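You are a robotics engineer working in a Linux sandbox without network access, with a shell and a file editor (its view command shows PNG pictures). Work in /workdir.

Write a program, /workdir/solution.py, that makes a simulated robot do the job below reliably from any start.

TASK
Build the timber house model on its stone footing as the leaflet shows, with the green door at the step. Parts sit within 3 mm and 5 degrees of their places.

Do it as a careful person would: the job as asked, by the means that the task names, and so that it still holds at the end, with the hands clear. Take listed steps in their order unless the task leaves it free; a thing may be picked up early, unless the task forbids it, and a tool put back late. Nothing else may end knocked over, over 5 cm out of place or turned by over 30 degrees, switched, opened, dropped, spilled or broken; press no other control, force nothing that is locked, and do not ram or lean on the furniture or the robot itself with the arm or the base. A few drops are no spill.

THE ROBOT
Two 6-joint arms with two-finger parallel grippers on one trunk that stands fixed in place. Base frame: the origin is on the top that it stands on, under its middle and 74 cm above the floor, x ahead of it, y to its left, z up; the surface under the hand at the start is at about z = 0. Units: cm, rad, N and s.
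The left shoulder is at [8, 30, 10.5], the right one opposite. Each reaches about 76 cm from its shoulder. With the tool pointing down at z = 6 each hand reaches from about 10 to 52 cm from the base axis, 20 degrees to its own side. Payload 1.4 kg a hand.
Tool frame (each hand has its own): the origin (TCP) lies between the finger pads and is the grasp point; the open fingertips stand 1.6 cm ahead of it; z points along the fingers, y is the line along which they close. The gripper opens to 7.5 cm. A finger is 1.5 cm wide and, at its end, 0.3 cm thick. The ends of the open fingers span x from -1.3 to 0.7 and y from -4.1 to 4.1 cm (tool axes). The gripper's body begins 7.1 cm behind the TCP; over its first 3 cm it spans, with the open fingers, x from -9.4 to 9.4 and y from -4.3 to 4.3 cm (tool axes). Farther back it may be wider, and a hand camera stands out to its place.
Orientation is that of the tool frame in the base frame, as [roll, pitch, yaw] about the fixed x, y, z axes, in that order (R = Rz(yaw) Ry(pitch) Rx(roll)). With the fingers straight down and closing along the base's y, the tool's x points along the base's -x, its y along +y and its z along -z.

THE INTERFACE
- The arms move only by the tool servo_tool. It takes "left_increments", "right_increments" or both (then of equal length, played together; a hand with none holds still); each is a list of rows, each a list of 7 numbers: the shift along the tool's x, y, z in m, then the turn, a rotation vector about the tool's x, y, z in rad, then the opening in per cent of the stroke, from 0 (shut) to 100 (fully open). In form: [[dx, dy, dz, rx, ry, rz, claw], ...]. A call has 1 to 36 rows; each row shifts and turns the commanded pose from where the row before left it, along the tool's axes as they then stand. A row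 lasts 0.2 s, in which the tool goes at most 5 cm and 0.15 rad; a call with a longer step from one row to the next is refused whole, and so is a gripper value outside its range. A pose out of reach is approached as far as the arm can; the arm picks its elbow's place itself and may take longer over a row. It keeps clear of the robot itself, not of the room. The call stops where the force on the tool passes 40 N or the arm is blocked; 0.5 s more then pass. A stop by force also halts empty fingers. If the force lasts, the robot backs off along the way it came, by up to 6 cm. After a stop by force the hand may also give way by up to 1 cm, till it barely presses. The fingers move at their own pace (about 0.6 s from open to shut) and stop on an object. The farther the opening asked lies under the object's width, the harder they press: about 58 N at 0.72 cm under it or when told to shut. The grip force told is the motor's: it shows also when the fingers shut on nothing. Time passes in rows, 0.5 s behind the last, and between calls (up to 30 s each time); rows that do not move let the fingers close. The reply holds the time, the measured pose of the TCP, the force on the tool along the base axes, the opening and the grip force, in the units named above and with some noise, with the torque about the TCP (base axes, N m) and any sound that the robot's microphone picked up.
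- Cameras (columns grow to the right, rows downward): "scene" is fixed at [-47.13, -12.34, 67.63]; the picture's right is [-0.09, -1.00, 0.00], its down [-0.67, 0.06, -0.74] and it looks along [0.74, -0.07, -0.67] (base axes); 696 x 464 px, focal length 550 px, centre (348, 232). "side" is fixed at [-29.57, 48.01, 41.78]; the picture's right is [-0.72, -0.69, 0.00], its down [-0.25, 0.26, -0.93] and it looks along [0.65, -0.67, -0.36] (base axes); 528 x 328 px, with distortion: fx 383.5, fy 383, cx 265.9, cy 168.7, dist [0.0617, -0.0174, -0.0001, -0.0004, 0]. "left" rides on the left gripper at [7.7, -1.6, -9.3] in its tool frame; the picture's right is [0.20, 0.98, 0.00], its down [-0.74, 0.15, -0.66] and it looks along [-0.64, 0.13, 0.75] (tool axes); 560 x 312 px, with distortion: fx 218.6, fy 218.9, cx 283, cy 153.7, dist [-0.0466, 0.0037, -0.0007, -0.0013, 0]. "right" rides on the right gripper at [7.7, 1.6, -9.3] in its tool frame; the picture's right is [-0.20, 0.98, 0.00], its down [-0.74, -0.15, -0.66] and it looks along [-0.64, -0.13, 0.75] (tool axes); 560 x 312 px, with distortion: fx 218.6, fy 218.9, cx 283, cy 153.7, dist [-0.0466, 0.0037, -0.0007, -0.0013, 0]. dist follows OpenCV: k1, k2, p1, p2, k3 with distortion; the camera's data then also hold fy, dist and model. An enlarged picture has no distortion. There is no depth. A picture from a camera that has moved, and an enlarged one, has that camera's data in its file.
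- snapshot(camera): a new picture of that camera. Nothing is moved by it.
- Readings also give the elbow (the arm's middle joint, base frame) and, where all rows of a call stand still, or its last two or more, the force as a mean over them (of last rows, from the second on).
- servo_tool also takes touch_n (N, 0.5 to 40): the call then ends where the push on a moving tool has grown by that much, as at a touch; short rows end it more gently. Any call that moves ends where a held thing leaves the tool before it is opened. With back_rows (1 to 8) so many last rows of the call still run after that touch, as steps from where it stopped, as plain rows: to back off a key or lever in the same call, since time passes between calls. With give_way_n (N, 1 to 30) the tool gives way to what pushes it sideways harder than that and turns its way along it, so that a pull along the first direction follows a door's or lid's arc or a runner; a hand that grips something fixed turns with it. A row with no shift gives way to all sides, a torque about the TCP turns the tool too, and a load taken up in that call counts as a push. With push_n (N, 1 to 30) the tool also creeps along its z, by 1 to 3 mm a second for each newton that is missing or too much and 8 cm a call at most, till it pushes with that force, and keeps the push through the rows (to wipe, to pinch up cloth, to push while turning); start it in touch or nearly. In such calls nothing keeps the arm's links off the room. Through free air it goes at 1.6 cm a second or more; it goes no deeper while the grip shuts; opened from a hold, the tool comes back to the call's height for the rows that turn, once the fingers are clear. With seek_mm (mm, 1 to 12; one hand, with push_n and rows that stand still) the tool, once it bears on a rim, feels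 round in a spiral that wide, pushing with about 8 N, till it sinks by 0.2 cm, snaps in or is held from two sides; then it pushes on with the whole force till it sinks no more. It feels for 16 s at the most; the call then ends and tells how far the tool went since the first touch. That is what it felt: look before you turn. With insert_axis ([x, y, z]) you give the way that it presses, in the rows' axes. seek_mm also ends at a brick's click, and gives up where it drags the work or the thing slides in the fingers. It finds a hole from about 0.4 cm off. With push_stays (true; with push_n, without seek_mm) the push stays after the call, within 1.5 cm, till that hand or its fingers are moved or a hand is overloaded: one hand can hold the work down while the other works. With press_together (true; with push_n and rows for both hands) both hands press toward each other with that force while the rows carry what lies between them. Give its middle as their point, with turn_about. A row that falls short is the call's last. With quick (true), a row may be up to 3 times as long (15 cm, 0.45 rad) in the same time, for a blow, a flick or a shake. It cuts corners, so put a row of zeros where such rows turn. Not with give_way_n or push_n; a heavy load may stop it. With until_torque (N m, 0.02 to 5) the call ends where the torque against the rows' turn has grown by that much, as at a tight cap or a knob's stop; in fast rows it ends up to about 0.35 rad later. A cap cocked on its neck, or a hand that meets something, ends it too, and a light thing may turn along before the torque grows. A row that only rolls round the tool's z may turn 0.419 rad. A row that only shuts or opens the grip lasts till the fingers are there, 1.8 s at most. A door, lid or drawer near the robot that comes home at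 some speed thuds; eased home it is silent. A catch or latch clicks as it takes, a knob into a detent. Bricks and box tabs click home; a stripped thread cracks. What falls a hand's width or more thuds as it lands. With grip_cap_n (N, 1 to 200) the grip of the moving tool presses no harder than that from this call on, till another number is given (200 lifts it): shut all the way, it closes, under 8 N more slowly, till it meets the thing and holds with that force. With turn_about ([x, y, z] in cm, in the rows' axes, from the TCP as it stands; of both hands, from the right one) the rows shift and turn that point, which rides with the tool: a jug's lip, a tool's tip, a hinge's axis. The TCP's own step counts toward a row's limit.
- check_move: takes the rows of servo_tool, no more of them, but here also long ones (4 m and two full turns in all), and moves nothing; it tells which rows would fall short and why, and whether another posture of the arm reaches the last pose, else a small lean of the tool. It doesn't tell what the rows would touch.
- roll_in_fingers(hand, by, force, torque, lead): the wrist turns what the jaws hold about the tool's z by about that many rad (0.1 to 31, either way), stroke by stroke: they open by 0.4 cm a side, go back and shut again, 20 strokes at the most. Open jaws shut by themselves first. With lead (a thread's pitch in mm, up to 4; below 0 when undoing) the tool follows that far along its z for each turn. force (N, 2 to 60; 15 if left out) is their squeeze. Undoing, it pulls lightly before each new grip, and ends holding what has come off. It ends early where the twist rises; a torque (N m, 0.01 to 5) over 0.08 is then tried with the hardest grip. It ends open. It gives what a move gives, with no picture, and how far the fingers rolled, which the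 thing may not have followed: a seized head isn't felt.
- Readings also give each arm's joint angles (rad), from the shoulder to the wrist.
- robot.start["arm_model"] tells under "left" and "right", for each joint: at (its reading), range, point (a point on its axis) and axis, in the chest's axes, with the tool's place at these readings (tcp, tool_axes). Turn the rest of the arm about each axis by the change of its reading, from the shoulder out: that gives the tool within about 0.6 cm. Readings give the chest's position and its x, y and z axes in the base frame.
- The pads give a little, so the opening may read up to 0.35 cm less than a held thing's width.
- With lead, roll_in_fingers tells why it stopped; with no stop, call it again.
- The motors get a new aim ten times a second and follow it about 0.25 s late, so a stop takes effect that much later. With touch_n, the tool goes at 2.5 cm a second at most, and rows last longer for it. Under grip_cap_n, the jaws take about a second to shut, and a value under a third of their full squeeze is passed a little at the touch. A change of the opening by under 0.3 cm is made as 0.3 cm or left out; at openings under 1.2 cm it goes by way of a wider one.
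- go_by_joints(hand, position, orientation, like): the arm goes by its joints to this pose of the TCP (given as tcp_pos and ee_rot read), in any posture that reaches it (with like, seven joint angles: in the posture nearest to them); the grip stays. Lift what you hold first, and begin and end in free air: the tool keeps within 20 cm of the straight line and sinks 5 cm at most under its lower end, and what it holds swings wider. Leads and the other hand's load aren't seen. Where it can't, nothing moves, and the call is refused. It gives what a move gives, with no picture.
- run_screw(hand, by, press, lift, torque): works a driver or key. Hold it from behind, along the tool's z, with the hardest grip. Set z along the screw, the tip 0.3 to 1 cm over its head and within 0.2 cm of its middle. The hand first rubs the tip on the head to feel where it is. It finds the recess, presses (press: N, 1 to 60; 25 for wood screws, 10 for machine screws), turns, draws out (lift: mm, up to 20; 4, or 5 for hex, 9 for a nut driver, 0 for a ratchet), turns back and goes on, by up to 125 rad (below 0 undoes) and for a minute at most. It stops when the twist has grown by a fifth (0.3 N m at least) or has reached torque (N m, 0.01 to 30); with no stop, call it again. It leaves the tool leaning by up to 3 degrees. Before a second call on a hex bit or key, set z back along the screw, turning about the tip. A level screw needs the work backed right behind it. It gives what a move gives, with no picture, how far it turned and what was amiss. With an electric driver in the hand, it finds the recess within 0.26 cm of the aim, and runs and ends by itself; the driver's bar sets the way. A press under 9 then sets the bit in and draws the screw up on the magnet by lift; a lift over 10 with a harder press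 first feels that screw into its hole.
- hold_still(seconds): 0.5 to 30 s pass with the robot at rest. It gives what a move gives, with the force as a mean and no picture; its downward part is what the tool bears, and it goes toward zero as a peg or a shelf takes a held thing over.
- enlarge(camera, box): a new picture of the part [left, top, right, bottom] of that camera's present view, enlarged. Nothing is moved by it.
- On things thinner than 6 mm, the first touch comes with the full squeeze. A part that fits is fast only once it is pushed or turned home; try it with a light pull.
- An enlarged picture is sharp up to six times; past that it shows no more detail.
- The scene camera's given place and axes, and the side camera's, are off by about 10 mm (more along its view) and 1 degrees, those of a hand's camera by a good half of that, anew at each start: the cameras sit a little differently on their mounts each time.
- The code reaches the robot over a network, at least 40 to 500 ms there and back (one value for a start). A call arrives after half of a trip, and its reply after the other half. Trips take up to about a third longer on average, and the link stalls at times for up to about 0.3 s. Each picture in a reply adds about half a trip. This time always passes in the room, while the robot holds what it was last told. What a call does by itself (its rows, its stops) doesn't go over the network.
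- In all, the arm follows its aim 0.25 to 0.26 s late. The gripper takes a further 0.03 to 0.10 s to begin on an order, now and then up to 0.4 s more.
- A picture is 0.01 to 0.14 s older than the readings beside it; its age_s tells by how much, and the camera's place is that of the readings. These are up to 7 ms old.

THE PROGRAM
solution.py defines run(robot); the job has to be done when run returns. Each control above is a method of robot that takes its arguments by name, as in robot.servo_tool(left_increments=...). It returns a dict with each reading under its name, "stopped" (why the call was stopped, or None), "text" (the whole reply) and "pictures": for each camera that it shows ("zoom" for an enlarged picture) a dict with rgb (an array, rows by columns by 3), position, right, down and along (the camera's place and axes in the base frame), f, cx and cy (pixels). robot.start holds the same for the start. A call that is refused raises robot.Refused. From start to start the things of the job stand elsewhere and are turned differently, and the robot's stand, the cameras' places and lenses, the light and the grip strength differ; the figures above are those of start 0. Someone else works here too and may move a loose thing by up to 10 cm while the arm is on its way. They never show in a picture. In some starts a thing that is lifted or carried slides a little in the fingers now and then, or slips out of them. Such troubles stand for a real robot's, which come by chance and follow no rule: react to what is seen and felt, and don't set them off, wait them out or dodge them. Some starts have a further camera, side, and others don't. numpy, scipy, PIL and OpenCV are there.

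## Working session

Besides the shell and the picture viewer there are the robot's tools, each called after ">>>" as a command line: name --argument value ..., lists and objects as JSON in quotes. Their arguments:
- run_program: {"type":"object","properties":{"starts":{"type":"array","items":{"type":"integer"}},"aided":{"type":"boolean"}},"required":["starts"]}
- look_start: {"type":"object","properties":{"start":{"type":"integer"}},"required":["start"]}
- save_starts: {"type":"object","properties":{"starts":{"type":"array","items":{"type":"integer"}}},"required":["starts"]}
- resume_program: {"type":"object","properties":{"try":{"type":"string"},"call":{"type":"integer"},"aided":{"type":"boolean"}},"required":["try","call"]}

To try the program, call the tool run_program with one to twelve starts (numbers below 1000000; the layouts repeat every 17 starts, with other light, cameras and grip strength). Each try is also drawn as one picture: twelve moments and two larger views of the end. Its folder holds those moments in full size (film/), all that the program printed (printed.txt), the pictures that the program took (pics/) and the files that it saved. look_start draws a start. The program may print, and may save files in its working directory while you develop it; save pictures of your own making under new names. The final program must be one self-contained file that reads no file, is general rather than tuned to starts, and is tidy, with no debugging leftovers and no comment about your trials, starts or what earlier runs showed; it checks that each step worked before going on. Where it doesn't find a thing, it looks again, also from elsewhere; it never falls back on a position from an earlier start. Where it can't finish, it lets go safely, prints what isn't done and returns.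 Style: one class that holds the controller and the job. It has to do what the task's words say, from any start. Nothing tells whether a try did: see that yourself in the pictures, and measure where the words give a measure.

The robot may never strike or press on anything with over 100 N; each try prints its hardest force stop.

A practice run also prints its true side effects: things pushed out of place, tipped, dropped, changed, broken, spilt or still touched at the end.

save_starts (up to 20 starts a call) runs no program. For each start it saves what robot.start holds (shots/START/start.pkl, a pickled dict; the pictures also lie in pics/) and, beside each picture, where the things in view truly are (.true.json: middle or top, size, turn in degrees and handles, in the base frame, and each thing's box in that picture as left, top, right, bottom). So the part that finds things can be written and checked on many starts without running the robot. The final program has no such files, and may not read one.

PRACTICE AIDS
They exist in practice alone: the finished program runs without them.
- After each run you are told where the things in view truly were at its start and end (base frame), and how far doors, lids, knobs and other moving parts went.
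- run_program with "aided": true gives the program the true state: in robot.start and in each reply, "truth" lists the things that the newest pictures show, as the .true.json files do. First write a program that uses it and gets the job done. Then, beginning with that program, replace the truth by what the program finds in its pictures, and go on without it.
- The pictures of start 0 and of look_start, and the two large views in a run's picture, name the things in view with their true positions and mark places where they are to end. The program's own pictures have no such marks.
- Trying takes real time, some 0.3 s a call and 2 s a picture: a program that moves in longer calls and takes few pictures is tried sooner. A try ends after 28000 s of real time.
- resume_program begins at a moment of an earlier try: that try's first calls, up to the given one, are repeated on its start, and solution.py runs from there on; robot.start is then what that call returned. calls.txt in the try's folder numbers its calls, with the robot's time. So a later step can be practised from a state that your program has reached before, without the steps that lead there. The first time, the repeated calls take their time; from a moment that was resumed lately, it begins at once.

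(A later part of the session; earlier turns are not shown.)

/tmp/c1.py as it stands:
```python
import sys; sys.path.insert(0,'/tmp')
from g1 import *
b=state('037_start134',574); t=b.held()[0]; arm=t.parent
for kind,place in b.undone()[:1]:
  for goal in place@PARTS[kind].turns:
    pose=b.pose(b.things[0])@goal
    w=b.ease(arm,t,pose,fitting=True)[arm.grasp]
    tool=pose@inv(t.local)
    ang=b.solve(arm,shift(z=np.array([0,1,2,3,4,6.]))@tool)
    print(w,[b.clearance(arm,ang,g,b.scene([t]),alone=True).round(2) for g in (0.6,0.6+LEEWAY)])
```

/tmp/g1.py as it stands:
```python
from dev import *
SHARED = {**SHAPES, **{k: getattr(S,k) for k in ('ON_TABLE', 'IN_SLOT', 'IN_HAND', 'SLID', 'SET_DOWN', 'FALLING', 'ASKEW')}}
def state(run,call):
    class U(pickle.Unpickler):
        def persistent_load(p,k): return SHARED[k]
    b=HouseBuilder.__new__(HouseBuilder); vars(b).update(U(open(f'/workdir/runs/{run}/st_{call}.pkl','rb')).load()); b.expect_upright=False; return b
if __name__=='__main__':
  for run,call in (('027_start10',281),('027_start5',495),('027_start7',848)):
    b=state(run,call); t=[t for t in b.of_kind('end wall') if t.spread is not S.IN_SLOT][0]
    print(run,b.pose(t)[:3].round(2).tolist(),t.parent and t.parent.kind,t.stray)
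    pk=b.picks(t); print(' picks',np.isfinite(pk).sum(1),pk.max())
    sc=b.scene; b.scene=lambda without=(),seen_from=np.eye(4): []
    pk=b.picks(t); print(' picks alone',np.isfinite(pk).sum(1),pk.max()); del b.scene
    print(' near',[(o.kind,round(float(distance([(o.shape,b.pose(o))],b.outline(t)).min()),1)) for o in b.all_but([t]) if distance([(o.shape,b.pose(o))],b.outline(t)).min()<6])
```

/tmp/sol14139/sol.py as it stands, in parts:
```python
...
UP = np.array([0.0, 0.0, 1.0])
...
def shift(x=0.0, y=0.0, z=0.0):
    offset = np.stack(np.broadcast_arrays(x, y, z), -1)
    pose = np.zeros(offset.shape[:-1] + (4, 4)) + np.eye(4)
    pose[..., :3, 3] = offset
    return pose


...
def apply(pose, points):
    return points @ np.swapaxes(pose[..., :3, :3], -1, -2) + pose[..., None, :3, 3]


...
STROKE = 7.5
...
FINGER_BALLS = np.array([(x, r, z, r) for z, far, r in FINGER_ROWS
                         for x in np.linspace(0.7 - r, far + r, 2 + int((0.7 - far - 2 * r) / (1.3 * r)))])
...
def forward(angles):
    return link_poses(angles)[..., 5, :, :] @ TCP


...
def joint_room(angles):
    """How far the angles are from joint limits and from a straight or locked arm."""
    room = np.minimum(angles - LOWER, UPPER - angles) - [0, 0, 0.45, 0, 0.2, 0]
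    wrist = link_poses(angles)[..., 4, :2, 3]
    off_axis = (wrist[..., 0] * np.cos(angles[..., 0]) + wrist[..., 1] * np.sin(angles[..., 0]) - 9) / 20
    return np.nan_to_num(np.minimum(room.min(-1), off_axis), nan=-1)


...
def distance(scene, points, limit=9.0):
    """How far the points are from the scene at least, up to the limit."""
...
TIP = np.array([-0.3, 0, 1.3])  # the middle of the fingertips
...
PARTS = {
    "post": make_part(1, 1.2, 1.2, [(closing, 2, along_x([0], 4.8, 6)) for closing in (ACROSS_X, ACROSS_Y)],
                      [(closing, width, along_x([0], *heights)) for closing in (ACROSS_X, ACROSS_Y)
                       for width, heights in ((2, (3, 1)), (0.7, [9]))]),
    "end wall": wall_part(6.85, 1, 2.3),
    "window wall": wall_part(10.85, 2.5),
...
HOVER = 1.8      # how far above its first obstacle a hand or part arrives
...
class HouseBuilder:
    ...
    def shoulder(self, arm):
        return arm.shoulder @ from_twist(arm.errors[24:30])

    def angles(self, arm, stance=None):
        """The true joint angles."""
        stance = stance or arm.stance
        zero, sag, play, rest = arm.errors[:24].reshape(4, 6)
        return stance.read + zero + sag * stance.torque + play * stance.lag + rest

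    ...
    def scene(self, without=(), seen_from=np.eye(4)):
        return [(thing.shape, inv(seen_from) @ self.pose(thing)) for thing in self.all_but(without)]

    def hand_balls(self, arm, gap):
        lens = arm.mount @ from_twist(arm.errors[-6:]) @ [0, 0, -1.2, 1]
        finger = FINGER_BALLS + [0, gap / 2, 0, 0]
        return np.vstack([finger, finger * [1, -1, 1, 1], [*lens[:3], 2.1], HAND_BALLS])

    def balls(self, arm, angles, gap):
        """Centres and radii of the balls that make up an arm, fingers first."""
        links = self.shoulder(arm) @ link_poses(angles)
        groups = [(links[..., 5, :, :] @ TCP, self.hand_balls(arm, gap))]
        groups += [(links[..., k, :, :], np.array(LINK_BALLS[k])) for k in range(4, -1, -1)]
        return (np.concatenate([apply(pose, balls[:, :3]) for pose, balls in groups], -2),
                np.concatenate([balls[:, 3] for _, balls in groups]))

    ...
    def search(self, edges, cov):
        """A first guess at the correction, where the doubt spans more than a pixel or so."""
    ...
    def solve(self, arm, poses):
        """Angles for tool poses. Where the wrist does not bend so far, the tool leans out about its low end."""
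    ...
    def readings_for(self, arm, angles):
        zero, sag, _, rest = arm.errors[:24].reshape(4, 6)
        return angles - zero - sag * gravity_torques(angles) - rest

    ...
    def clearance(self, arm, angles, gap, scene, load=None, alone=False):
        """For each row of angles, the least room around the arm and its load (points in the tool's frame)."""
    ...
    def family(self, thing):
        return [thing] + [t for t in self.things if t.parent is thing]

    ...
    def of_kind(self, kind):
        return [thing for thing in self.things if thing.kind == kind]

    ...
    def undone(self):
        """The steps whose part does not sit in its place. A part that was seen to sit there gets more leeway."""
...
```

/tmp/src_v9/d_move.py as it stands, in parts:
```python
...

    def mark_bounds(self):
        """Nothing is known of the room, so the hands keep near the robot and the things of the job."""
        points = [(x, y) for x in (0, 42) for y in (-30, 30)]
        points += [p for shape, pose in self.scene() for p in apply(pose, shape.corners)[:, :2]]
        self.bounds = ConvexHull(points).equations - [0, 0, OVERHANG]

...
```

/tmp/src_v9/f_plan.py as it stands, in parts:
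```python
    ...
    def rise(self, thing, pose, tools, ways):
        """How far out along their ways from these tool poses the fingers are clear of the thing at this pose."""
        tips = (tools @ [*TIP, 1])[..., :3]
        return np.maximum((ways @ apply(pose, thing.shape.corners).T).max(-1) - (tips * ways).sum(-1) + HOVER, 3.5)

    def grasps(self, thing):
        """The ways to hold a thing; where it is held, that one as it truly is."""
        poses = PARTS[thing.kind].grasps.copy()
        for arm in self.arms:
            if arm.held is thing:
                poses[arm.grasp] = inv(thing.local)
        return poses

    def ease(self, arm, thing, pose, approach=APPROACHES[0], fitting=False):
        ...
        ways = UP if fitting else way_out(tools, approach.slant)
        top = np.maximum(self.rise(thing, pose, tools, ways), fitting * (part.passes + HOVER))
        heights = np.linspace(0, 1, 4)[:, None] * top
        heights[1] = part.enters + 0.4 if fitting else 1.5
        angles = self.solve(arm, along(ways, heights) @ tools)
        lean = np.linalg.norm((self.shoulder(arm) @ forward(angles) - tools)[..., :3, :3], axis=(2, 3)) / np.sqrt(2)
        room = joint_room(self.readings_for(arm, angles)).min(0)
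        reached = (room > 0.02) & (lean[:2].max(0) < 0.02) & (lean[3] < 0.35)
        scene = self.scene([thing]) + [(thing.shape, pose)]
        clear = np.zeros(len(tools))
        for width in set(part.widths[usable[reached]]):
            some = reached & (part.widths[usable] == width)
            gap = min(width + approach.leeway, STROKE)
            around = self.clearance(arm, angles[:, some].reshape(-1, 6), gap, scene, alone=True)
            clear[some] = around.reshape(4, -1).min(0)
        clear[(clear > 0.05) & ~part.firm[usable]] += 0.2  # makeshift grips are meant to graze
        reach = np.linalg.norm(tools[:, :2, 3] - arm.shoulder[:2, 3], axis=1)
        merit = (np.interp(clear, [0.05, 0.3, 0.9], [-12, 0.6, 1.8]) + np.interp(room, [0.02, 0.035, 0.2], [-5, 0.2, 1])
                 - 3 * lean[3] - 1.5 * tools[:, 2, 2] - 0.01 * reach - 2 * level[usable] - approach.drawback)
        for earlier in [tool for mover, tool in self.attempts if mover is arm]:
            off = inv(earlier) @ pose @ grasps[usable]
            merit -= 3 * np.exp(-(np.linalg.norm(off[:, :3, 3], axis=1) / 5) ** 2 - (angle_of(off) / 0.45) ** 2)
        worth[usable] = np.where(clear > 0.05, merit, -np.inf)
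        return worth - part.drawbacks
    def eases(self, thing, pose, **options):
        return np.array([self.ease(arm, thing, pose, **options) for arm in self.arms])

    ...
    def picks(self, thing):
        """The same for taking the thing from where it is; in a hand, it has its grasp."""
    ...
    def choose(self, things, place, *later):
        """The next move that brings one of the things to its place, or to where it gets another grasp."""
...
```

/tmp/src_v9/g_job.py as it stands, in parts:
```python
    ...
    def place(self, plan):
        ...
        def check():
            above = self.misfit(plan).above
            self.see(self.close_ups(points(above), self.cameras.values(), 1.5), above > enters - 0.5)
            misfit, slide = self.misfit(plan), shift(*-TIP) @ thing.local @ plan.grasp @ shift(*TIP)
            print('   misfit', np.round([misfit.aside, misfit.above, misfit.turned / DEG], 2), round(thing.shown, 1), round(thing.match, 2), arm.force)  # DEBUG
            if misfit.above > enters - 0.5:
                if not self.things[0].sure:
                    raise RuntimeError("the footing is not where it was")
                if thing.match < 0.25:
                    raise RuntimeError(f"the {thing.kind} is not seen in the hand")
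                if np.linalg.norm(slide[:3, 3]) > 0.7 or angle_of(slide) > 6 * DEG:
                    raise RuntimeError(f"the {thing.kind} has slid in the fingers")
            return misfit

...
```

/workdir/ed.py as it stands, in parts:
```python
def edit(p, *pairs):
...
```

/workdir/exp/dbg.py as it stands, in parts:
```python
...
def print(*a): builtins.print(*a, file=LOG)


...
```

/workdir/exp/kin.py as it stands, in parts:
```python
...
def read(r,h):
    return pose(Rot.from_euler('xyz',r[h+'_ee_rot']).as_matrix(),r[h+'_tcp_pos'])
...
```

```bash
cd /workdir; cat > /tmp/e.py <<'E'
from ed import edit
edit('src/f_plan.py',
(("        scene = self.scene([thing]) + [(thing.shape, pose)]\n        clear = np.zeros(len(tools))","        clear[(clear > 0.05) & ~part.firm[usable]]"),
'''        scene, clear = self.scene([thing]), np.where(reached, 9.0, 0)
        for width in set(part.widths[usable[reached]]):
            for gap, itself in ((min(width + approach.leeway, STROKE), [(thing.shape, pose)]), (width, [])):
                some = (clear > 0.05) & (part.widths[usable] == width)
                if some.any():
                    around = self.clearance(arm, angles[:, some].reshape(-1, 6), gap, scene + itself, alone=True)
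                    clear[some] = np.minimum(clear[some], around.reshape(4, -1).min(0))
'''))
E
./py /tmp/e.py; ./mk; cat > /tmp/c2.py <<'E'
import sys; sys.path.insert(0,'/tmp')
from g1 import *
def detail(b,arm,t,pose,idx,fitting):
    part=PARTS[t.kind]; tool=pose@b.grasps(t)[idx]
    top=max(b.rise(t,pose,tool,UP),fitting*(part.passes+HOVER)); h=np.linspace(0,1,4)*top; h[1]=part.enters+.4 if fitting else 1.5
    ang=b.solve(arm,shift(z=h)@tool)
    print('   room',joint_room(b.readings_for(arm,ang)).round(3),'clear',[b.clearance(arm,ang,g,b.scene([t]),alone=True).round(2) for g in (0.6,2.4)],'ang',ang[[0,3]].round(2).tolist())
for call in (538,554):
  b=state('037_start134',call); steps=b.undone(); t=[t for t in b.of_kind('end wall') if t.step is None][0]
  print(call,b.pose(b.things[0])[:3].round(2).tolist(),b.pose(t)[:3,3])
  pk=b.picks(t)
  for goal in steps[0][1]@PARTS[t.kind].turns:
    pose=b.pose(b.things[0])@goal
    fit=b.eases(t,pose,fitting=True); tot=pk+fit
    print(' goal',pose[:3,3],'picks',np.isfinite(pk).sum(1),pk.max(1),'fits',np.isfinite(fit).sum(1),fit.max(1),'tot',np.sort(tot[0])[::-1][:6])
    for k in (np.argsort(-tot[0])[:3] if call==538 else [b.arms[0].grasp]):
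        if np.isfinite(tot[0,k]) or call==554:
            print('  ',k,pk[0,k],fit[0,k],(b.grasps(t)[k]@[*TIP,1])[:3],b.grasps(t)[k][:3,2]); detail(b,b.arms[0],t,pose,k,True)
            if call==538: detail(b,b.arms[0],t,b.pose(t),k,False)
  t0=time.time(); p=b.choose([t],steps[0][1]); print(' ->',p.arm.name,p.worth,p.parent and 'direct',p.taker and 'handover',p.goal[:3,3],time.time()-t0)
E
./py /tmp/c2.py
```

```text
538 [[0.01, 1.0, -0.0, 41.12], [-1.0, 0.01, 0.0, -2.49], [0.0, 0.0, 1.0, 0.01]] [40.51 14.99  0.58]
 goal [41.16 -8.49  2.01] picks [184  22] [3.88 2.95] fits [ 1 12] [-5.14  3.54] tot [-1.89  -inf  -inf  -inf  -inf  -inf]
   306 3.251265452570841 -5.143919506119607 [2.3  0.   4.59] [ 0.71  0.   -0.71]
   room [0.76 0.49 0.49 0.25] clear [array([0.16, 2.59, 2.53, 3.5 ]), array([0.22, 2.79, 2.76, 3.5 ])] ang [[-0.96, 0.67, 1.27, 0.7, -0.61, -0.8], [-0.96, 0.73, 0.74, 1.17, -0.61, -0.8]]
   room [0.33 0.37 0.4  0.43] clear [array([2.18, 3.5 , 3.5 , 3.5 ]), array([2.18, 3.5 , 3.5 , 3.5 ])] ang [[-0.46, -0.01, 2.28, 0.11, -0.15, -0.16], [-0.46, -0.06, 2.18, 0.27, -0.15, -0.16]]
 goal [41.16 -8.49  2.01] picks [184  22] [3.88 2.95] fits [ 1 12] [-5.14  3.54] tot [-inf -inf -inf -inf -inf -inf]
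 -> left -1.8926540535487661 direct None [6. 0. 2.] 35.24224042892456
554 [[0.01, 1.0, 0.0, 41.12], [-1.0, 0.01, 0.0, -2.49], [0.0, -0.0, 1.0, 0.01]] [40.32 15.12  4.02]
 goal [41.17 -8.49  2.01] picks [1 0] [  0. -inf] fits [ 1 12] [-5.23  3.53] tot [-inf -inf -inf -inf -inf -inf]
   114 0.0 -inf [0.89 0.   4.18] [ 0.71  0.   -0.71]
   room [0.75 0.56 0.56 0.35] clear [array([-0.17,  3.36,  3.33,  3.5 ]), array([-0.17,  3.5 ,  3.5 ,  3.5 ])] ang [[-0.98, 0.64, 1.32, 0.7, -0.62, -0.84], [-0.98, 0.68, 0.84, 1.14, -0.62, -0.84]]
 goal [41.17 -8.49  2.01] picks [1 0] [  0. -inf] fits [ 1 12] [-5.23  3.53] tot [-inf -inf -inf -inf -inf -inf]
   114 0.0 -inf [0.89 0.   4.18] [ 0.71  0.   -0.71]
   room [-1. -1. -1. -1.] clear [array([nan, nan, nan, nan]), array([nan, nan, nan, nan])] ang [[-0.72, nan, nan, nan, 0.5, 2.58], [-0.72, nan, nan, nan, 0.5, 2.58]]
 -> left -13.15548780765824 None None [15.65 -6.38  0.  ] 167.5379536151886
```

```bash
cd /workdir; head -20 /tmp/m1.py; time ./py /tmp/m3.py
```

```text
import sys; sys.path.insert(0,'/tmp')
from g1 import *
import re, multiprocessing as mp
RUNS=['029_start68','031_start86','031_start104','031_start88','029_start72','029_start73','031_start91','029_start75','031_start93','029_start77','031_start113','029_start80','031_start98','031_start99','031_start100','031_start101','029_start69']
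def cases():
    out=[]
    for run in RUNS:
        log=open(f'/workdir/runs/{run}/log.txt').read(); seen=set()
        for m in re.finditer(r'=== call (\d+)[^\n]*\nPLAN (\d+) ([a-z ]+) pick \w+ \S+ \[([^\]]*)\]',log):
            if m[2] in seen or m[3].endswith('wall'): continue
            seen.add(m[2]); out.append((run,int(m[1]),m[3],np.array(m[4].split(),float)))
    return out
def setup(case,seed):
    run,call,kind,at=case; b=state(run,call); R=np.random.default_rng(seed*1000+call)
    t=min(b.of_kind(kind),key=lambda t:np.linalg.norm(b.pose(t)[:3,3]-at)); P=b.pose(t)
    for _ in range(200):
        a,d=R.uniform(0,2*np.pi),R.uniform(5,10); Q=shift(d*np.cos(a),d*np.sin(a))@P
        g=np.array(list(itertools.product(*[np.linspace(l,h,2+int((h-l)/1)) for l,h in zip(t.shape.low,t.shape.high)]))); pts=apply(Q,g)
        room=min(distance(b.scene([t]),pts).min(),np.linalg.norm(pts[:,:2],axis=1).min()-4.5)
        feet=min(np.maximum(np.abs(pts[:,0]-7)-6,np.abs(np.abs(pts[:,1])-30)-10).min(),9)
253 [0, 1, 2, 3, 4, 5, 6, 7, 8, 9, 11, 12, 13, 14, 15, 16]
('029_start68', 112, 'post', 'right', 8.0, 'direct') ('right', 4.0, 'direct', array([0., 0., 0.]), True, 11.5)
('029_start68', 156, 'post', 'right', 7.7, 'direct') ('right', 4.1, 'direct', array([0., 0., 0.]), True, 10.3)
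('029_start68', 204, 'post', 'right', 6.0, 'direct') ('right', 2.8, 'direct', array([0., 0., 0.]), True, 5.5)
('029_start68', 257, 'post', 'left', -0.9, '[16.  4. 22.] HANDOVER') ('left', 0.0, 'handover', array([0., 0., 0.]), False, 11.8)
('029_start68', 386, 'end wall', 'right', 7.5, 'direct') ('left', 6.8, 'direct', array([0., 0., 0.]), True, 4.7)
('029_start68', 510, 'end wall', 'right', -0.2, 'direct') ('left', -8.5, 'stop', array([0., 0., 0.]), True, 125.4)
('029_start68', 773, 'gable', 'right', 7.4, 'direct') ('right', 5.5, 'direct', array([0., 0., 0.]), True, 0.4)
('029_start68', 873, 'roof', 'right', -3.0, '[ 42. -30.   0.]') ('right', -3.3, 'stop', array([0., 0., 0.]), True, 9.7)
('031_start86', 100, 'post', 'left', 7.9, 'direct') ('left', 7.0, 'direct', array([0., 0., 0.]), True, 2.7)
('031_start86', 543, 'plate', 'left', 7.6, 'direct') ('left', 6.8, 'direct', array([0., 0., 0.]), True, 3.3)
('031_start104', 123, 'post', 'left', 8.0, 'direct') ('left', 4.1, 'direct', array([0., 0., 0.]), True, 10.0)
('031_start104', 176, 'post', 'left', 7.7, 'direct') ('left', 4.4, 'direct', array([0., 0., 0.]), True, 8.8)
('031_start104', 227, 'post', 'left', 7.8, 'direct') ('left', 5.2, 'direct', array([0., 0., 0.]), True, 1.5)
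('031_start104', 933, 'chimney', 'right', 6.7, 'direct') ('right', 6.1, 'direct', array([0., 0., 0.]), True, 1.0)
('029_start72', 103, 'post', 'left', 7.9, 'direct') ('left', 7.2, 'direct', array([0., 0., 0.]), True, 3.4)
('029_start72', 207, 'post', 'left', 8.0, 'direct') ('left', 7.3, 'direct', array([0., 0., 0.]), True, 1.5)
('029_start72', 311, 'post', 'left', -2.2, '[21.  7.  1.]') ('left', -0.8, 'stop', array([0., 0., 0.]), True, 16.9)
('029_start73', 546, 'plate', 'left', 7.8, 'direct') ('left', 3.8, 'direct', array([0., 0., 0.]), True, 7.9)
('029_start73', 597, 'plate', 'right', 4.9, 'direct') ('right', 0.0, 'stop', array([0., 0., 0.]), True, 12.6)
('031_start91', 155, 'post', 'left', 7.7, 'direct') ('left', 7.0, 'direct', array([0., 0., 0.]), True, 2.4)
('031_start91', 553, 'plate', 'left', 6.9, 'direct') ('left', 5.0, 'direct', array([0., 0., 0.]), True, 5.2)
('031_start91', 817, 'roof', 'right', 5.9, 'direct') ('right', 5.3, 'direct', array([0., 0., 0.]), True, 0.6)
('031_start93', 251, 'post', 'left', 3.9, '[26. 34.  0.]') ('left', 3.9, 'stop', array([0., 0., 0.]), True, 17.4)
('031_start93', 682, 'gable', 'left', 7.4, 'direct') ('left', 6.7, 'direct', array([0., 0., 0.]), True, 1.3)
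('029_start77', 104, 'post', 'left', 8.0, 'direct') ('left', 7.1, 'direct', array([0., 0., 0.]), True, 4.4)
('029_start77', 150, 'post', 'left', 7.1, 'direct') ('left', 5.9, 'direct', array([0., 0., 0.]), True, 3.2)
('029_start77', 209, 'post', 'left', 7.9, 'direct') ('left', 7.2, 'direct', array([0., 0., 0.]), True, 2.0)
('029_start77', 257, 'post', 'left', 3.4, '[26. 28.  0.]') ('left', 3.4, 'stop', array([0., 0., 0.]), True, 20.3)
('029_start77', 597, 'plate', 'left', 7.4, 'direct') ('left', 6.8, 'direct', array([0., 0., 0.]), True, 2.6)
('031_start113', 112, 'post', 'left', 7.2, 'direct') ('left', 4.5, 'direct', array([0., 0., 0.]), True, 14.4)
('031_start113', 155, 'post', 'left', 7.1, 'direct') ('left', 5.1, 'direct', array([0., 0., 0.]), True, 7.7)
('031_start113', 198, 'post', 'left', 8.0, 'direct') ('left', 5.8, 'direct', array([0., 0., 0.]), True, 5.4)
('031_start113', 246, 'post', 'left', 1.2, '[24.  9.  0.]') ('left', 1.2, 'stop', array([0., 0., 0.]), True, 22.6)
('031_start113', 612, 'plate', 'left', 6.7, 'direct') ('left', 5.2, 'direct', array([0., 0., 0.]), True, 3.3)
('031_start113', 868, 'roof', 'right', 1.5, '[ 20. -14.   0.]') ('right', 1.0, 'stop', array([0., 0., 0.]), True, 16.5)
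('031_start113', 1014, 'chimney', 'right', 6.9, 'direct') ('right', 6.3, 'direct', array([0., 0., 0.]), True, 0.9)
('029_start80', 832, 'roof', 'right', 5.4, 'direct') ('right', 4.8, 'direct', array([0., 0., 0.]), True, 4.3)
('031_start98', 570, 'plate', 'left', 6.8, 'direct') ('left', 5.3, 'direct', array([0., 0., 0.]), True, 3.3)
('031_start99', 352, 'end wall', 'right', 7.6, 'direct') ('left', 6.8, 'direct', array([0., 0., 0.]), True, 5.8)
('031_start99', 409, 'end wall', 'right', -2.2, 'direct') ('left', -8.5, 'stop', array([0., 0., 0.]), True, 150.7)
('031_start99', 772, 'roof', 'right', -3.3, '[ 42. -37.   0.]') ('right', -3.7, 'direct', array([ 0.,  0., 15.]), True, 12.4)
('031_start100', 196, 'post', 'right', 7.2, 'direct') ('right', 6.0, 'direct', array([0., 0., 0.]), True, 3.4)
('031_start100', 487, 'end wall', 'left', 1.4, 'direct') ('left', -2.2, 'direct', array([0., 0., 0.]), True, 37.0)
('031_start100', 885, 'roof', 'right', 6.4, 'direct') ('right', 5.8, 'direct', array([0., 0., 0.]), True, 0.8)
('029_start69', 102, 'post', 'left', 7.9, 'direct') ('left', 7.0, 'direct', array([0., 0., 0.]), True, 3.6)
('029_start69', 548, 'plate', 'left', 7.6, 'direct') ('left', 6.8, 'direct', array([0., 0., 0.]), True, 2.7)
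real	8m6.073s
user	15m12.773s
sys	0m19.087s
```

```bash
cd /workdir; cat dev.py | head -20; cat > /tmp/c3.py <<'E'
import sys; sys.path.insert(0,'/tmp')
from g1 import *
import re
src=open('/tmp/src_v9/f_plan.py').read(); ns=vars(S).copy(); exec('class Old(HouseBuilder):\n'+src,ns); Old=ns['Old']
for run,call in (('029_start68',112),('031_start104',123),('029_start73',546),('029_start73',597),('029_start68',510),('031_start99',409),('029_start68',773)):
  for cls in (Old,HouseBuilder):
    b=state(run,call); b.__class__=cls; steps=b.undone(); things=[t for t in b.of_kind(steps[0][0]) if t.step is None]
    best=(-99,)
    for t in things:
      pk=b.picks(t)
      for goal in steps[0][1]@PARTS[t.kind].turns:
        pose=b.pose(b.things[0])@goal; fit=b.eases(t,pose,fitting=True); tot=pk+fit; a,k=np.unravel_index(tot.argmax(),tot.shape)
        if tot.max()>best[0]: best=(round(tot.max(),1),a,k,round(pk[a,k],1),round(fit[a,k],1),(b.grasps(t)[k]@[*TIP,1])[:3].round(1),b.grasps(t)[k][:3,2].round(2),b.pose(t)[:2,3].round(0),np.isfinite(fit).sum(1),fit.max(1).round(1))
    print(run,call,steps[0][0],cls.__name__,best)
E
./py /tmp/c3.py
```

```text
"""development helpers (not part of the solution)"""
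import sys,pickle,json,time,glob,os
sys.path.insert(0,'/workdir'); from mont import mont
def load(parts='abcdefg'):
    src=''.join(open(f).read() for f in sorted(glob.glob('/workdir/src/[%s]_*.py'%parts)))
    d='/tmp/sol%d'%os.getpid(); os.makedirs(d,exist_ok=True); open(d+'/sol.py','w').write(src); sys.path.insert(0,d); import sol; return sol
S=load(); globals().update({k:v for k,v in vars(S).items() if not k.startswith('__')})
np.set_printoptions(precision=2,suppress=True,linewidth=170)
NAMES={'stone footing':'footing','corner post':'post','wall plate':'plate','house leaflet':'leaflet'}
def truth_world(things):
    W=[]
    for t in things:
        k=NAMES.get(t['name'],t['name'])
        if k not in SHAPES: continue
        if k=='post' and t['centre'][2]<2: continue
        W.append((k,shift(*t['centre'][:2],0.6*k.endswith('wall'))@turn(2,t['yaw']*DEG)))
    w=[T for k,T in W if k.endswith('wall')]
    if len(w)==4: W.append(('rack',shift(*np.mean([T[:2,3] for T in w],0))@frame(w[0][:3,:3].T)))
    return W
def layout(n): return truth_world(json.load(open(f'/workdir/shots/{n%17}/pics/000_scene.true.json'))['things'])
029_start68 112 post Old (np.float64(8.0), np.int64(1), np.int64(262), np.float64(4.0), np.float64(4.0), array([0. , 0. , 4.9]), array([-0.26,  0.  , -0.97]), array([ 8., -9.]), array([41, 64]), array([3.8, 4. ]))
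029_start68 112 post HouseBuilder (np.float64(8.0), np.int64(1), np.int64(262), np.float64(4.0), np.float64(4.0), array([0. , 0. , 4.9]), array([-0.26,  0.  , -0.97]), array([ 8., -9.]), array([41, 64]), array([3.8, 4. ]))
031_start104 123 post Old (np.float64(8.0), np.int64(0), np.int64(23), np.float64(4.1), np.float64(4.0), array([0. , 0. , 4.9]), array([ 0.  ,  0.13, -0.99]), array([20., 49.]), array([61,  6]), array([4. , 3.1]))
031_start104 123 post HouseBuilder (np.float64(8.0), np.int64(0), np.int64(23), np.float64(4.1), np.float64(4.0), array([0. , 0. , 4.9]), array([ 0.  ,  0.13, -0.99]), array([20., 49.]), array([61,  6]), array([4. , 3.1]))
029_start73 546 plate Old (np.float64(7.8), np.int64(0), np.int64(74), np.float64(4.0), np.float64(3.8), array([ 0. , -0. ,  0.6]), array([ 0.26, -0.  , -0.97]), array([20.,  6.]), array([84, 19]), array([3.8, 3.5]))
029_start73 546 plate HouseBuilder (np.float64(7.6), np.int64(0), np.int64(74), np.float64(4.0), np.float64(3.7), array([ 0. , -0. ,  0.6]), array([ 0.26, -0.  , -0.97]), array([20.,  6.]), array([82, 19]), array([3.7, 3.2]))
029_start73 597 plate Old (np.float64(4.9), np.int64(1), np.int64(403), np.float64(1.7), np.float64(3.2), array([-4. ,  0. ,  0.8]), array([ 0.61,  0.  , -0.79]), array([25., -8.]), array([93, 33]), array([3.9, 3.6]))
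029_start73 597 plate HouseBuilder (np.float64(-0.3), np.int64(0), np.int64(68), np.float64(-3.9), np.float64(3.6), array([0. , 0. , 0.8]), array([-0.5 ,  0.  , -0.87]), array([25., -8.]), array([91, 33]), array([3.9, 3.4]))
029_start68 510 end wall Old (np.float64(-0.2), np.int64(1), np.int64(24), np.float64(3.1), np.float64(-3.3), array([0. , 0. , 4.2]), array([ 0.,  0., -1.]), array([ 7., 10.]), array([ 0, 46]), array([-inf,  3.7]))
029_start68 510 end wall HouseBuilder (-99,)
031_start99 409 end wall Old (np.float64(-2.2), np.int64(1), np.int64(24), np.float64(0.7), np.float64(-2.9), array([0. , 0. , 4.2]), array([ 0.,  0., -1.]), array([8., 9.]), array([ 0, 53]), array([-inf,  3.6]))
031_start99 409 end wall HouseBuilder (-99,)
029_start68 773 gable Old (np.float64(5.5), np.int64(1), np.int64(114), np.float64(2.4), np.float64(3.2), array([ 0. , -1.2,  2.7]), array([ 0.  ,  0.71, -0.71]), array([ 49., -28.]), array([ 3, 27]), array([1.3, 3.8]))
029_start68 773 gable HouseBuilder (np.float64(5.5), np.int64(1), np.int64(114), np.float64(2.4), np.float64(3.2), array([ 0. , -1.2,  2.7]), array([ 0.  ,  0.71, -0.71]), array([ 49., -28.]), array([ 3, 27]), array([1.3, 3.8]))
```

```bash
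cd /workdir; cat > /tmp/c4.py <<'E'
import sys; sys.path.insert(0,'/tmp')
from g1 import *
for run,call,a,k in (('029_start73',597,1,403),('029_start68',510,1,24),('031_start99',409,1,24),('037_start134',538,0,114),('037_start134',538,0,306)):
    b=state(run,call); steps=b.undone(); t=[t for t in b.of_kind(steps[0][0]) if t.step is None][0]; arm=b.arms[a]; part=PARTS[t.kind]
    for pose in [b.pose(t),*(b.pose(b.things[0])@steps[0][1]@part.turns)]:
        ang=b.solve(arm,(pose@part.grasps[k])[None])
        if np.isnan(ang).any() or joint_room(ang)<0: continue
        print(run,t.kind,k,[float(b.clearance(arm,ang,part.widths[k]+g,b.scene([t]),alone=True).round(2)[0]) for g in (0,0.3,0.6,0.9,1.2,1.8)])
E
./py /tmp/c4.py; for r in 029_start68:510 031_start99:409 029_start73:597; do sed -n "/=== call ${r#*:} /,/released/p" runs/${r%:*}/log.txt | grep -E "PLAN|misfit|TROU|released|doubt" | cut -c1-140; done
```

```text
029_start73 plate 403 [0.44, 0.44, 0.44, 0.44, 0.44, 0.38]
029_start73 plate 403 [0.19, 0.29, 0.4, 0.53, 0.58, 0.88]
029_start68 end wall 24 [0.74, 0.74, 0.74, 0.74, 0.74, 0.74]
029_start68 end wall 24 [-0.11, -0.11, -0.11, -0.11, -0.1, 0.2]
031_start99 end wall 24 [0.26, 0.26, 0.26, 0.26, 0.26, 0.26]
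031_start99 end wall 24 [-0.12, -0.12, -0.12, -0.12, -0.09, 0.2]
037_start134 end wall 114 [2.18, 2.18, 2.18, 2.18, 2.18, 2.18]
037_start134 end wall 114 [0.03, 0.08, 0.15, 0.22, 0.22, 0.22]
037_start134 end wall 306 [2.18, 2.18, 2.18, 2.18, 2.18, 2.18]
037_start134 end wall 306 [0.16, 0.16, 0.17, 0.2, 0.22, 0.22]
PLAN 9 end wall pick right -0.2 [ 6.7 10.1  0.6] direct 
PLAN 9 end wall place right -3.0 [ 6.7 10.   5.7] direct 
   misfit [ 0.41 10.2   1.91] 52.3 0.98 [ 0.9  0.3 -0.2]
   misfit [0.07 9.06 0.25] 53.2 0.97 [-0.4  0.6  0.1]
   misfit [0.03 7.03 0.36] 48.3 0.96 [0.7 1.  0.1]
   misfit [0.04 5.85 0.35] 42.4 0.96 [0.7 0.6 1. ]
   misfit [0.05 4.28 0.35] 36.9 0.98 [-1.2 -0.8 -0.7]
   misfit [0.03 0.   0.47] 18.7 0.98 [-0.6 -0.6  1.9]
   released [-0.02  0.    0.    0.    0.   -0.  ] 46.4 0.99
PLAN 9 end wall pick right -2.2 [8.4 9.  0.6] direct 
PLAN 9 end wall place right -4.3 [8.4 9.  5.6] direct 
   misfit [ 0.21 10.17  1.34] 26.4 0.99 [-0.3  0.3 -0.8]
   misfit [0.11 9.2  0.37] 27.2 0.98 [ 0.1 -0.4 -0.2]
   misfit [0.15 7.17 0.4 ] 23.0 0.98 [0.4 2.  1. ]
   misfit [0.03 7.05 0.32] 25.8 0.96 [ 2.   0.9 -0.2]
   misfit [0.03 5.63 0.33] 22.7 0.98 [ 1.2  0.6 -0.2]
   misfit [0.05 4.3  0.32] 17.5 0.99 [ 1.6  0.4 -0.5]
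   misfit [0.09 0.02 0.39] 6.0 0.97 [-0.4  0.4  2.4]
   released [-0.08 -0.03 -0.   -0.   -0.    0.01] 20.6 0.96
PLAN 6 plate pick right 4.9 [24.6 -8.3  0. ] direct 
PLAN 6 plate place right 3.1 [24.4 -8.5  3.4] direct 
   misfit [0.49 3.82 0.48] 76.9 0.88 [-0.9 -1.6 -1.4]
   misfit [0.1  2.31 0.15] 84.8 0.9 [1.  1.  0.5]
   misfit [0.11 1.06 0.27] 82.5 0.8 [ 0.  -0.3  1. ]
   misfit [0.1  0.08 0.31] 63.1 0.82 [ 0.2 -0.3  0.4]
   released [ 0.    0.07  0.01  0.    0.   -0.  ] 77.7 0.89
```

```bash
cd /workdir; cat > /tmp/e.py <<'E'
from ed import edit
edit('src/f_plan.py',
(("        scene, clear = self.scene([thing]), np.where(reached, 9.0, 0)","        clear[(clear > 0.05) & ~part.firm[usable]]"),
'''        scene, clear = self.scene([thing]), np.zeros(len(tools))
        for width in set(part.widths[usable[reached]]):
            some = reached & (part.widths[usable] == width)
            rows, gap = angles[:, some].reshape(-1, 6), min(width + approach.leeway, STROKE)
            around = self.clearance(arm, rows, gap, scene + [(thing.shape, pose)], alone=True)
            fingers, radii = (balls[..., :2 * len(FINGER_BALLS), :] for balls in self.balls(arm, rows, width))
            clear[some] = np.minimum(around, shut).reshape(4, -1).min(0)
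'''))
E
cat > /tmp/e.py <<'E'
from ed import edit
edit('src/f_plan.py',
(("        scene, clear = self.scene([thing]), np.where(reached, 9.0, 0)","        clear[(clear > 0.05) & ~part.firm[usable]]"),
'''        scene, clear = self.scene([thing]), np.zeros(len(tools))
        for width in set(part.widths[usable[reached]]):
            some = reached & (part.widths[usable] == width)
            rows, gap = angles[:, some].reshape(-1, 6), min(width + approach.leeway, STROKE)
            opened = self.clearance(arm, rows, gap, scene + [(thing.shape, pose)], alone=True)
            shut = self.finger_room(arm, rows, width, scene) + 0.3  # opened, the fingers may straddle a neighbour
            clear[some] = np.minimum(opened, shut).reshape(4, -1).min(0)
'''))
edit('src/d_move.py',
("    def mark_bounds(self):",
'''    def finger_room(self, arm, angles, gap, scene):
        """The same for the fingers alone, up to 1 cm."""
        fingers = self.hand_balls(arm, gap)[:2 * len(FINGER_BALLS)]
        centres = apply(self.shoulder(arm) @ forward(angles), fingers[:, :3])
        return (distance(scene, centres, 2.5) - fingers[:, 3]).min(1)

    def mark_bounds(self):'''))
E
./py /tmp/e.py; ./mk; ./py /tmp/c3.py | cut -c1-150; ./py /tmp/c1.py
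```

```text
029_start68 112 post Old (np.float64(8.0), np.int64(1), np.int64(262), np.float64(4.0), np.float64(4.0), array([0. , 0. , 4.9]), array([-0.26,  0.  , 
029_start68 112 post HouseBuilder (np.float64(8.0), np.int64(1), np.int64(262), np.float64(4.0), np.float64(4.0), array([0. , 0. , 4.9]), array([-0.26
031_start104 123 post Old (np.float64(8.0), np.int64(0), np.int64(23), np.float64(4.1), np.float64(4.0), array([0. , 0. , 4.9]), array([ 0.  ,  0.13, 
031_start104 123 post HouseBuilder (np.float64(8.0), np.int64(0), np.int64(23), np.float64(4.1), np.float64(4.0), array([0. , 0. , 4.9]), array([ 0.  
029_start73 546 plate Old (np.float64(7.8), np.int64(0), np.int64(74), np.float64(4.0), np.float64(3.8), array([ 0. , -0. ,  0.6]), array([ 0.26, -0. 
029_start73 546 plate HouseBuilder (np.float64(7.8), np.int64(0), np.int64(74), np.float64(4.0), np.float64(3.8), array([ 0. , -0. ,  0.6]), array([ 0
029_start73 597 plate Old (np.float64(4.9), np.int64(1), np.int64(403), np.float64(1.7), np.float64(3.2), array([-4. ,  0. ,  0.8]), array([ 0.61,  0.
029_start73 597 plate HouseBuilder (np.float64(4.1), np.int64(1), np.int64(403), np.float64(1.7), np.float64(2.4), array([-4. ,  0. ,  0.8]), array([ 
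029_start68 510 end wall Old (np.float64(-0.2), np.int64(1), np.int64(24), np.float64(3.1), np.float64(-3.3), array([0. , 0. , 4.2]), array([ 0.,  0.,
029_start68 510 end wall HouseBuilder (np.float64(-0.6), np.int64(1), np.int64(24), np.float64(3.1), np.float64(-3.7), array([0. , 0. , 4.2]), array([
031_start99 409 end wall Old (np.float64(-2.2), np.int64(1), np.int64(24), np.float64(0.7), np.float64(-2.9), array([0. , 0. , 4.2]), array([ 0.,  0.,
031_start99 409 end wall HouseBuilder (np.float64(-3.4), np.int64(1), np.int64(24), np.float64(0.7), np.float64(-4.1), array([0. , 0. , 4.2]), array([
029_start68 773 gable Old (np.float64(5.5), np.int64(1), np.int64(114), np.float64(2.4), np.float64(3.2), array([ 0. , -1.2,  2.7]), array([ 0.  ,  0.
029_start68 773 gable HouseBuilder (np.float64(5.5), np.int64(1), np.int64(114), np.float64(2.4), np.float64(3.2), array([ 0. , -1.2,  2.7]), array([ 
-inf [array([nan, nan, nan, nan, nan, nan]), array([nan, nan, nan, nan, nan, nan])]
-inf [array([-0.71, -0.71, -0.56, -0.07,  0.03,  1.08]), array([0.19, 0.19, 0.19, 0.19, 0.8 , 1.61])]
```

```bash
cd /workdir; cat > /tmp/d1.py <<'E'
import re,glob
n=0
for f in sorted(glob.glob('/workdir/runs/03[127]_start*/log.txt')+glob.glob('/workdir/runs/029_start*/log.txt')):
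    log=open(f).read()
    for blk in log.split('=== call')[1:]:
        m=re.search(r'PLAN (\d+) ([a-z ]+) place \w+ \S+ \[[^\]]*\] direct',blk)
        if not m: continue
        n+=1; body=blk[m.end():].split('released')[0]
        ds=re.findall(r'doubt (\[[^\n]*\])\n(?:[^\n]*\n){0,3}?   misfit \[ *(\S+) +(\S+)',body)
        ds=[(d,h) for d,_,h in ds if any(k!=m[2] or k in('post',) and d.count("'post'")>1 for k in re.findall(r"'([a-z ]+)'",d))]
        if ds: print(f.split('/')[3],blk[:6].strip(),m[2],[(d.replace("'",""),h) for d,h in ds[:2]],len(ds),'TROUBLE' in body)
print(n)
E
python3 /tmp/d1.py | cut -c1-210 | tail -70
```

```text
029_start68 403 c end wall [('[(post, 32, 0.21), (post, 34, 0.24)]', '6.56')] 1 True
029_start82 1345 plate [('[(post, 34, 0.22), (plate, 68, 0.28)]', '2.1')] 1 True
029_start82 1369 plate [('[(door wall, 75, 0.18), (post, 35, 0.2), (post, 30, 0.22), (plate, 69, 0.31)]', '2.12')] 1 True
029_start82 1400 plate [('[(door wall, 72, 0.2), (post, 36, 0.22), (plate, 64, 0.3)]', '2.07')] 1 True
029_start82 1443 plate [('[(post, 34, 0.21), (plate, 47, 0.33)]', '2.01')] 1 True
029_start82 1660 plate [('[(ridge beam, 27, 0.0), (plate, 76, 0.24)]', '3.82')] 1 True
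029_start82 1671 plate [('[(ridge beam, 13, 0.01), (plate, 69, 0.3)]', '3.82'), ('[(ridge beam, 13, -0.0), (plate, 66, 0.26)]', '2.38')] 3 True
029_start82 1698 plate [('[(ridge beam, 16, 0.01), (plate, 72, 0.2)]', '3.86')] 1 True
029_start82 1711 plate [('[(ridge beam, 13, 0.01), (plate, 68, 0.26)]', '3.45')] 1 True
029_start82 1730 plate [('[(ridge beam, 29, 0.01), (plate, 71, 0.2)]', '3.7')] 1 True
029_start82 1741 plate [('[(ridge beam, 13, -0.0), (plate, 70, 0.24)]', '3.6')] 1 True
029_start82 1754 plate [('[(ridge beam, 22, 0.01), (plate, 73, 0.19)]', '3.86')] 1 True
029_start82 1767 plate [('[(ridge beam, 25, -0.0), (plate, 66, 0.25)]', '3.88')] 1 True
029_start82 1784 plate [('[(ridge beam, 23, -0.01), (plate, 77, 0.23)]', '3.76')] 1 True
029_start82 1817 plate [('[(ridge beam, 13, 0.0), (plate, 52, 0.29)]', '3.17'), ('[(ridge beam, 12, 0.01), (plate, 52, 0.24)]', '2.39')] 4 True
031_start100 557 c door wall [('[(post, 32, 0.17)]', '6.55')] 1 True
032_start110 558 c door wall [('[(end wall, 28, 0.22), (post, 34, 0.12)]', '6.53')] 1 True
032_start112 115 c post [('[(footing, 86, 0.03)]', '3.23')] 1 True
032_start96 482 c end wall [('[(post, 64, 0.2)]', '6.67')] 1 True
037_start132 319 c window wall [('[(post, 50, 0.26)]', '0.03')] 1 False
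037_start134 607 c end wall [('[(window wall, 23, -0.08), (post, 39, 0.1)]', '9.58'), ('[(window wall, 23, -0.08), (post, 38, 0.14)]', '9.1')] 5 True
037_start134 769 c post [('[(window wall, 23, -0.0), (post, 23, 0.46)]', '2.65'), ('[(window wall, 20, 0.01), (post, 22, 0.45)]', '1.71')] 4 False
758
```

```bash
cd /workdir; cat > /tmp/e.py <<'E'
from ed import edit
edit('src/g_job.py',
('''                if not self.things[0].sure:
                    raise RuntimeError("the footing is not where it was")
''','''                for member in self.family(self.things[0]) if self.troubles < 2 else self.things[:1]:
                    if not member.sure:
                        raise RuntimeError(f"the {member.kind} is not where it was")
'''))
E
./py /tmp/e.py; ./mk; cp -r src /tmp/src_v10; grep -n "def attach" -B2 -A28 src/c_filter.py
```

```text
86-                self.remove(view.stance)
87-
88:    def attach(self, thing, parent, pose, spread):
89-        """From now on the thing goes with the parent: the table (None), another thing or an arm."""
90-        thing.parent, thing.local, thing.spread = parent, pose, spread
91-        thing.pivot = shift(*TIP) if hasattr(parent, "shoulder") else shift(*pose[:3, 3])
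92-        self.cov[thing.at, :] = self.cov[:, thing.at] = 0
93-        self.doubt(thing, spread)
94-
95-    def doubt(self, thing, spread):
96-        self.cov[thing.at, thing.at] += np.diag(np.square(spread))
97-
98-    def belief(self):
99-        return (self.cov.copy(), [(c, c.errors.copy()) for c in [*self.cameras.values(), *self.stances]],
100-                [(t, vars(t).copy()) for t in self.things])
101-
102-    def restore(self, belief):
103-        self.cov = belief[0].copy()
104-        for camera, errors in belief[1]:
105-            camera.errors = errors.copy()
106-        for thing, fields in belief[2]:
107-            vars(thing).update(fields)
108-
109-    def correct(self, change):
110-        for camera in [*self.cameras.values(), *self.stances]:
111-            camera.errors = camera.errors + change[camera.at]
112-        for thing in self.things:
113-            thing.local = thing.pivot @ from_twist(change[thing.at]) @ inv(thing.pivot) @ thing.local
114-
115-    def take_readings(self, reply, fresh=False):
116-        """Note how the arms stand; fresh, where that is also what they are told to hold."""
```

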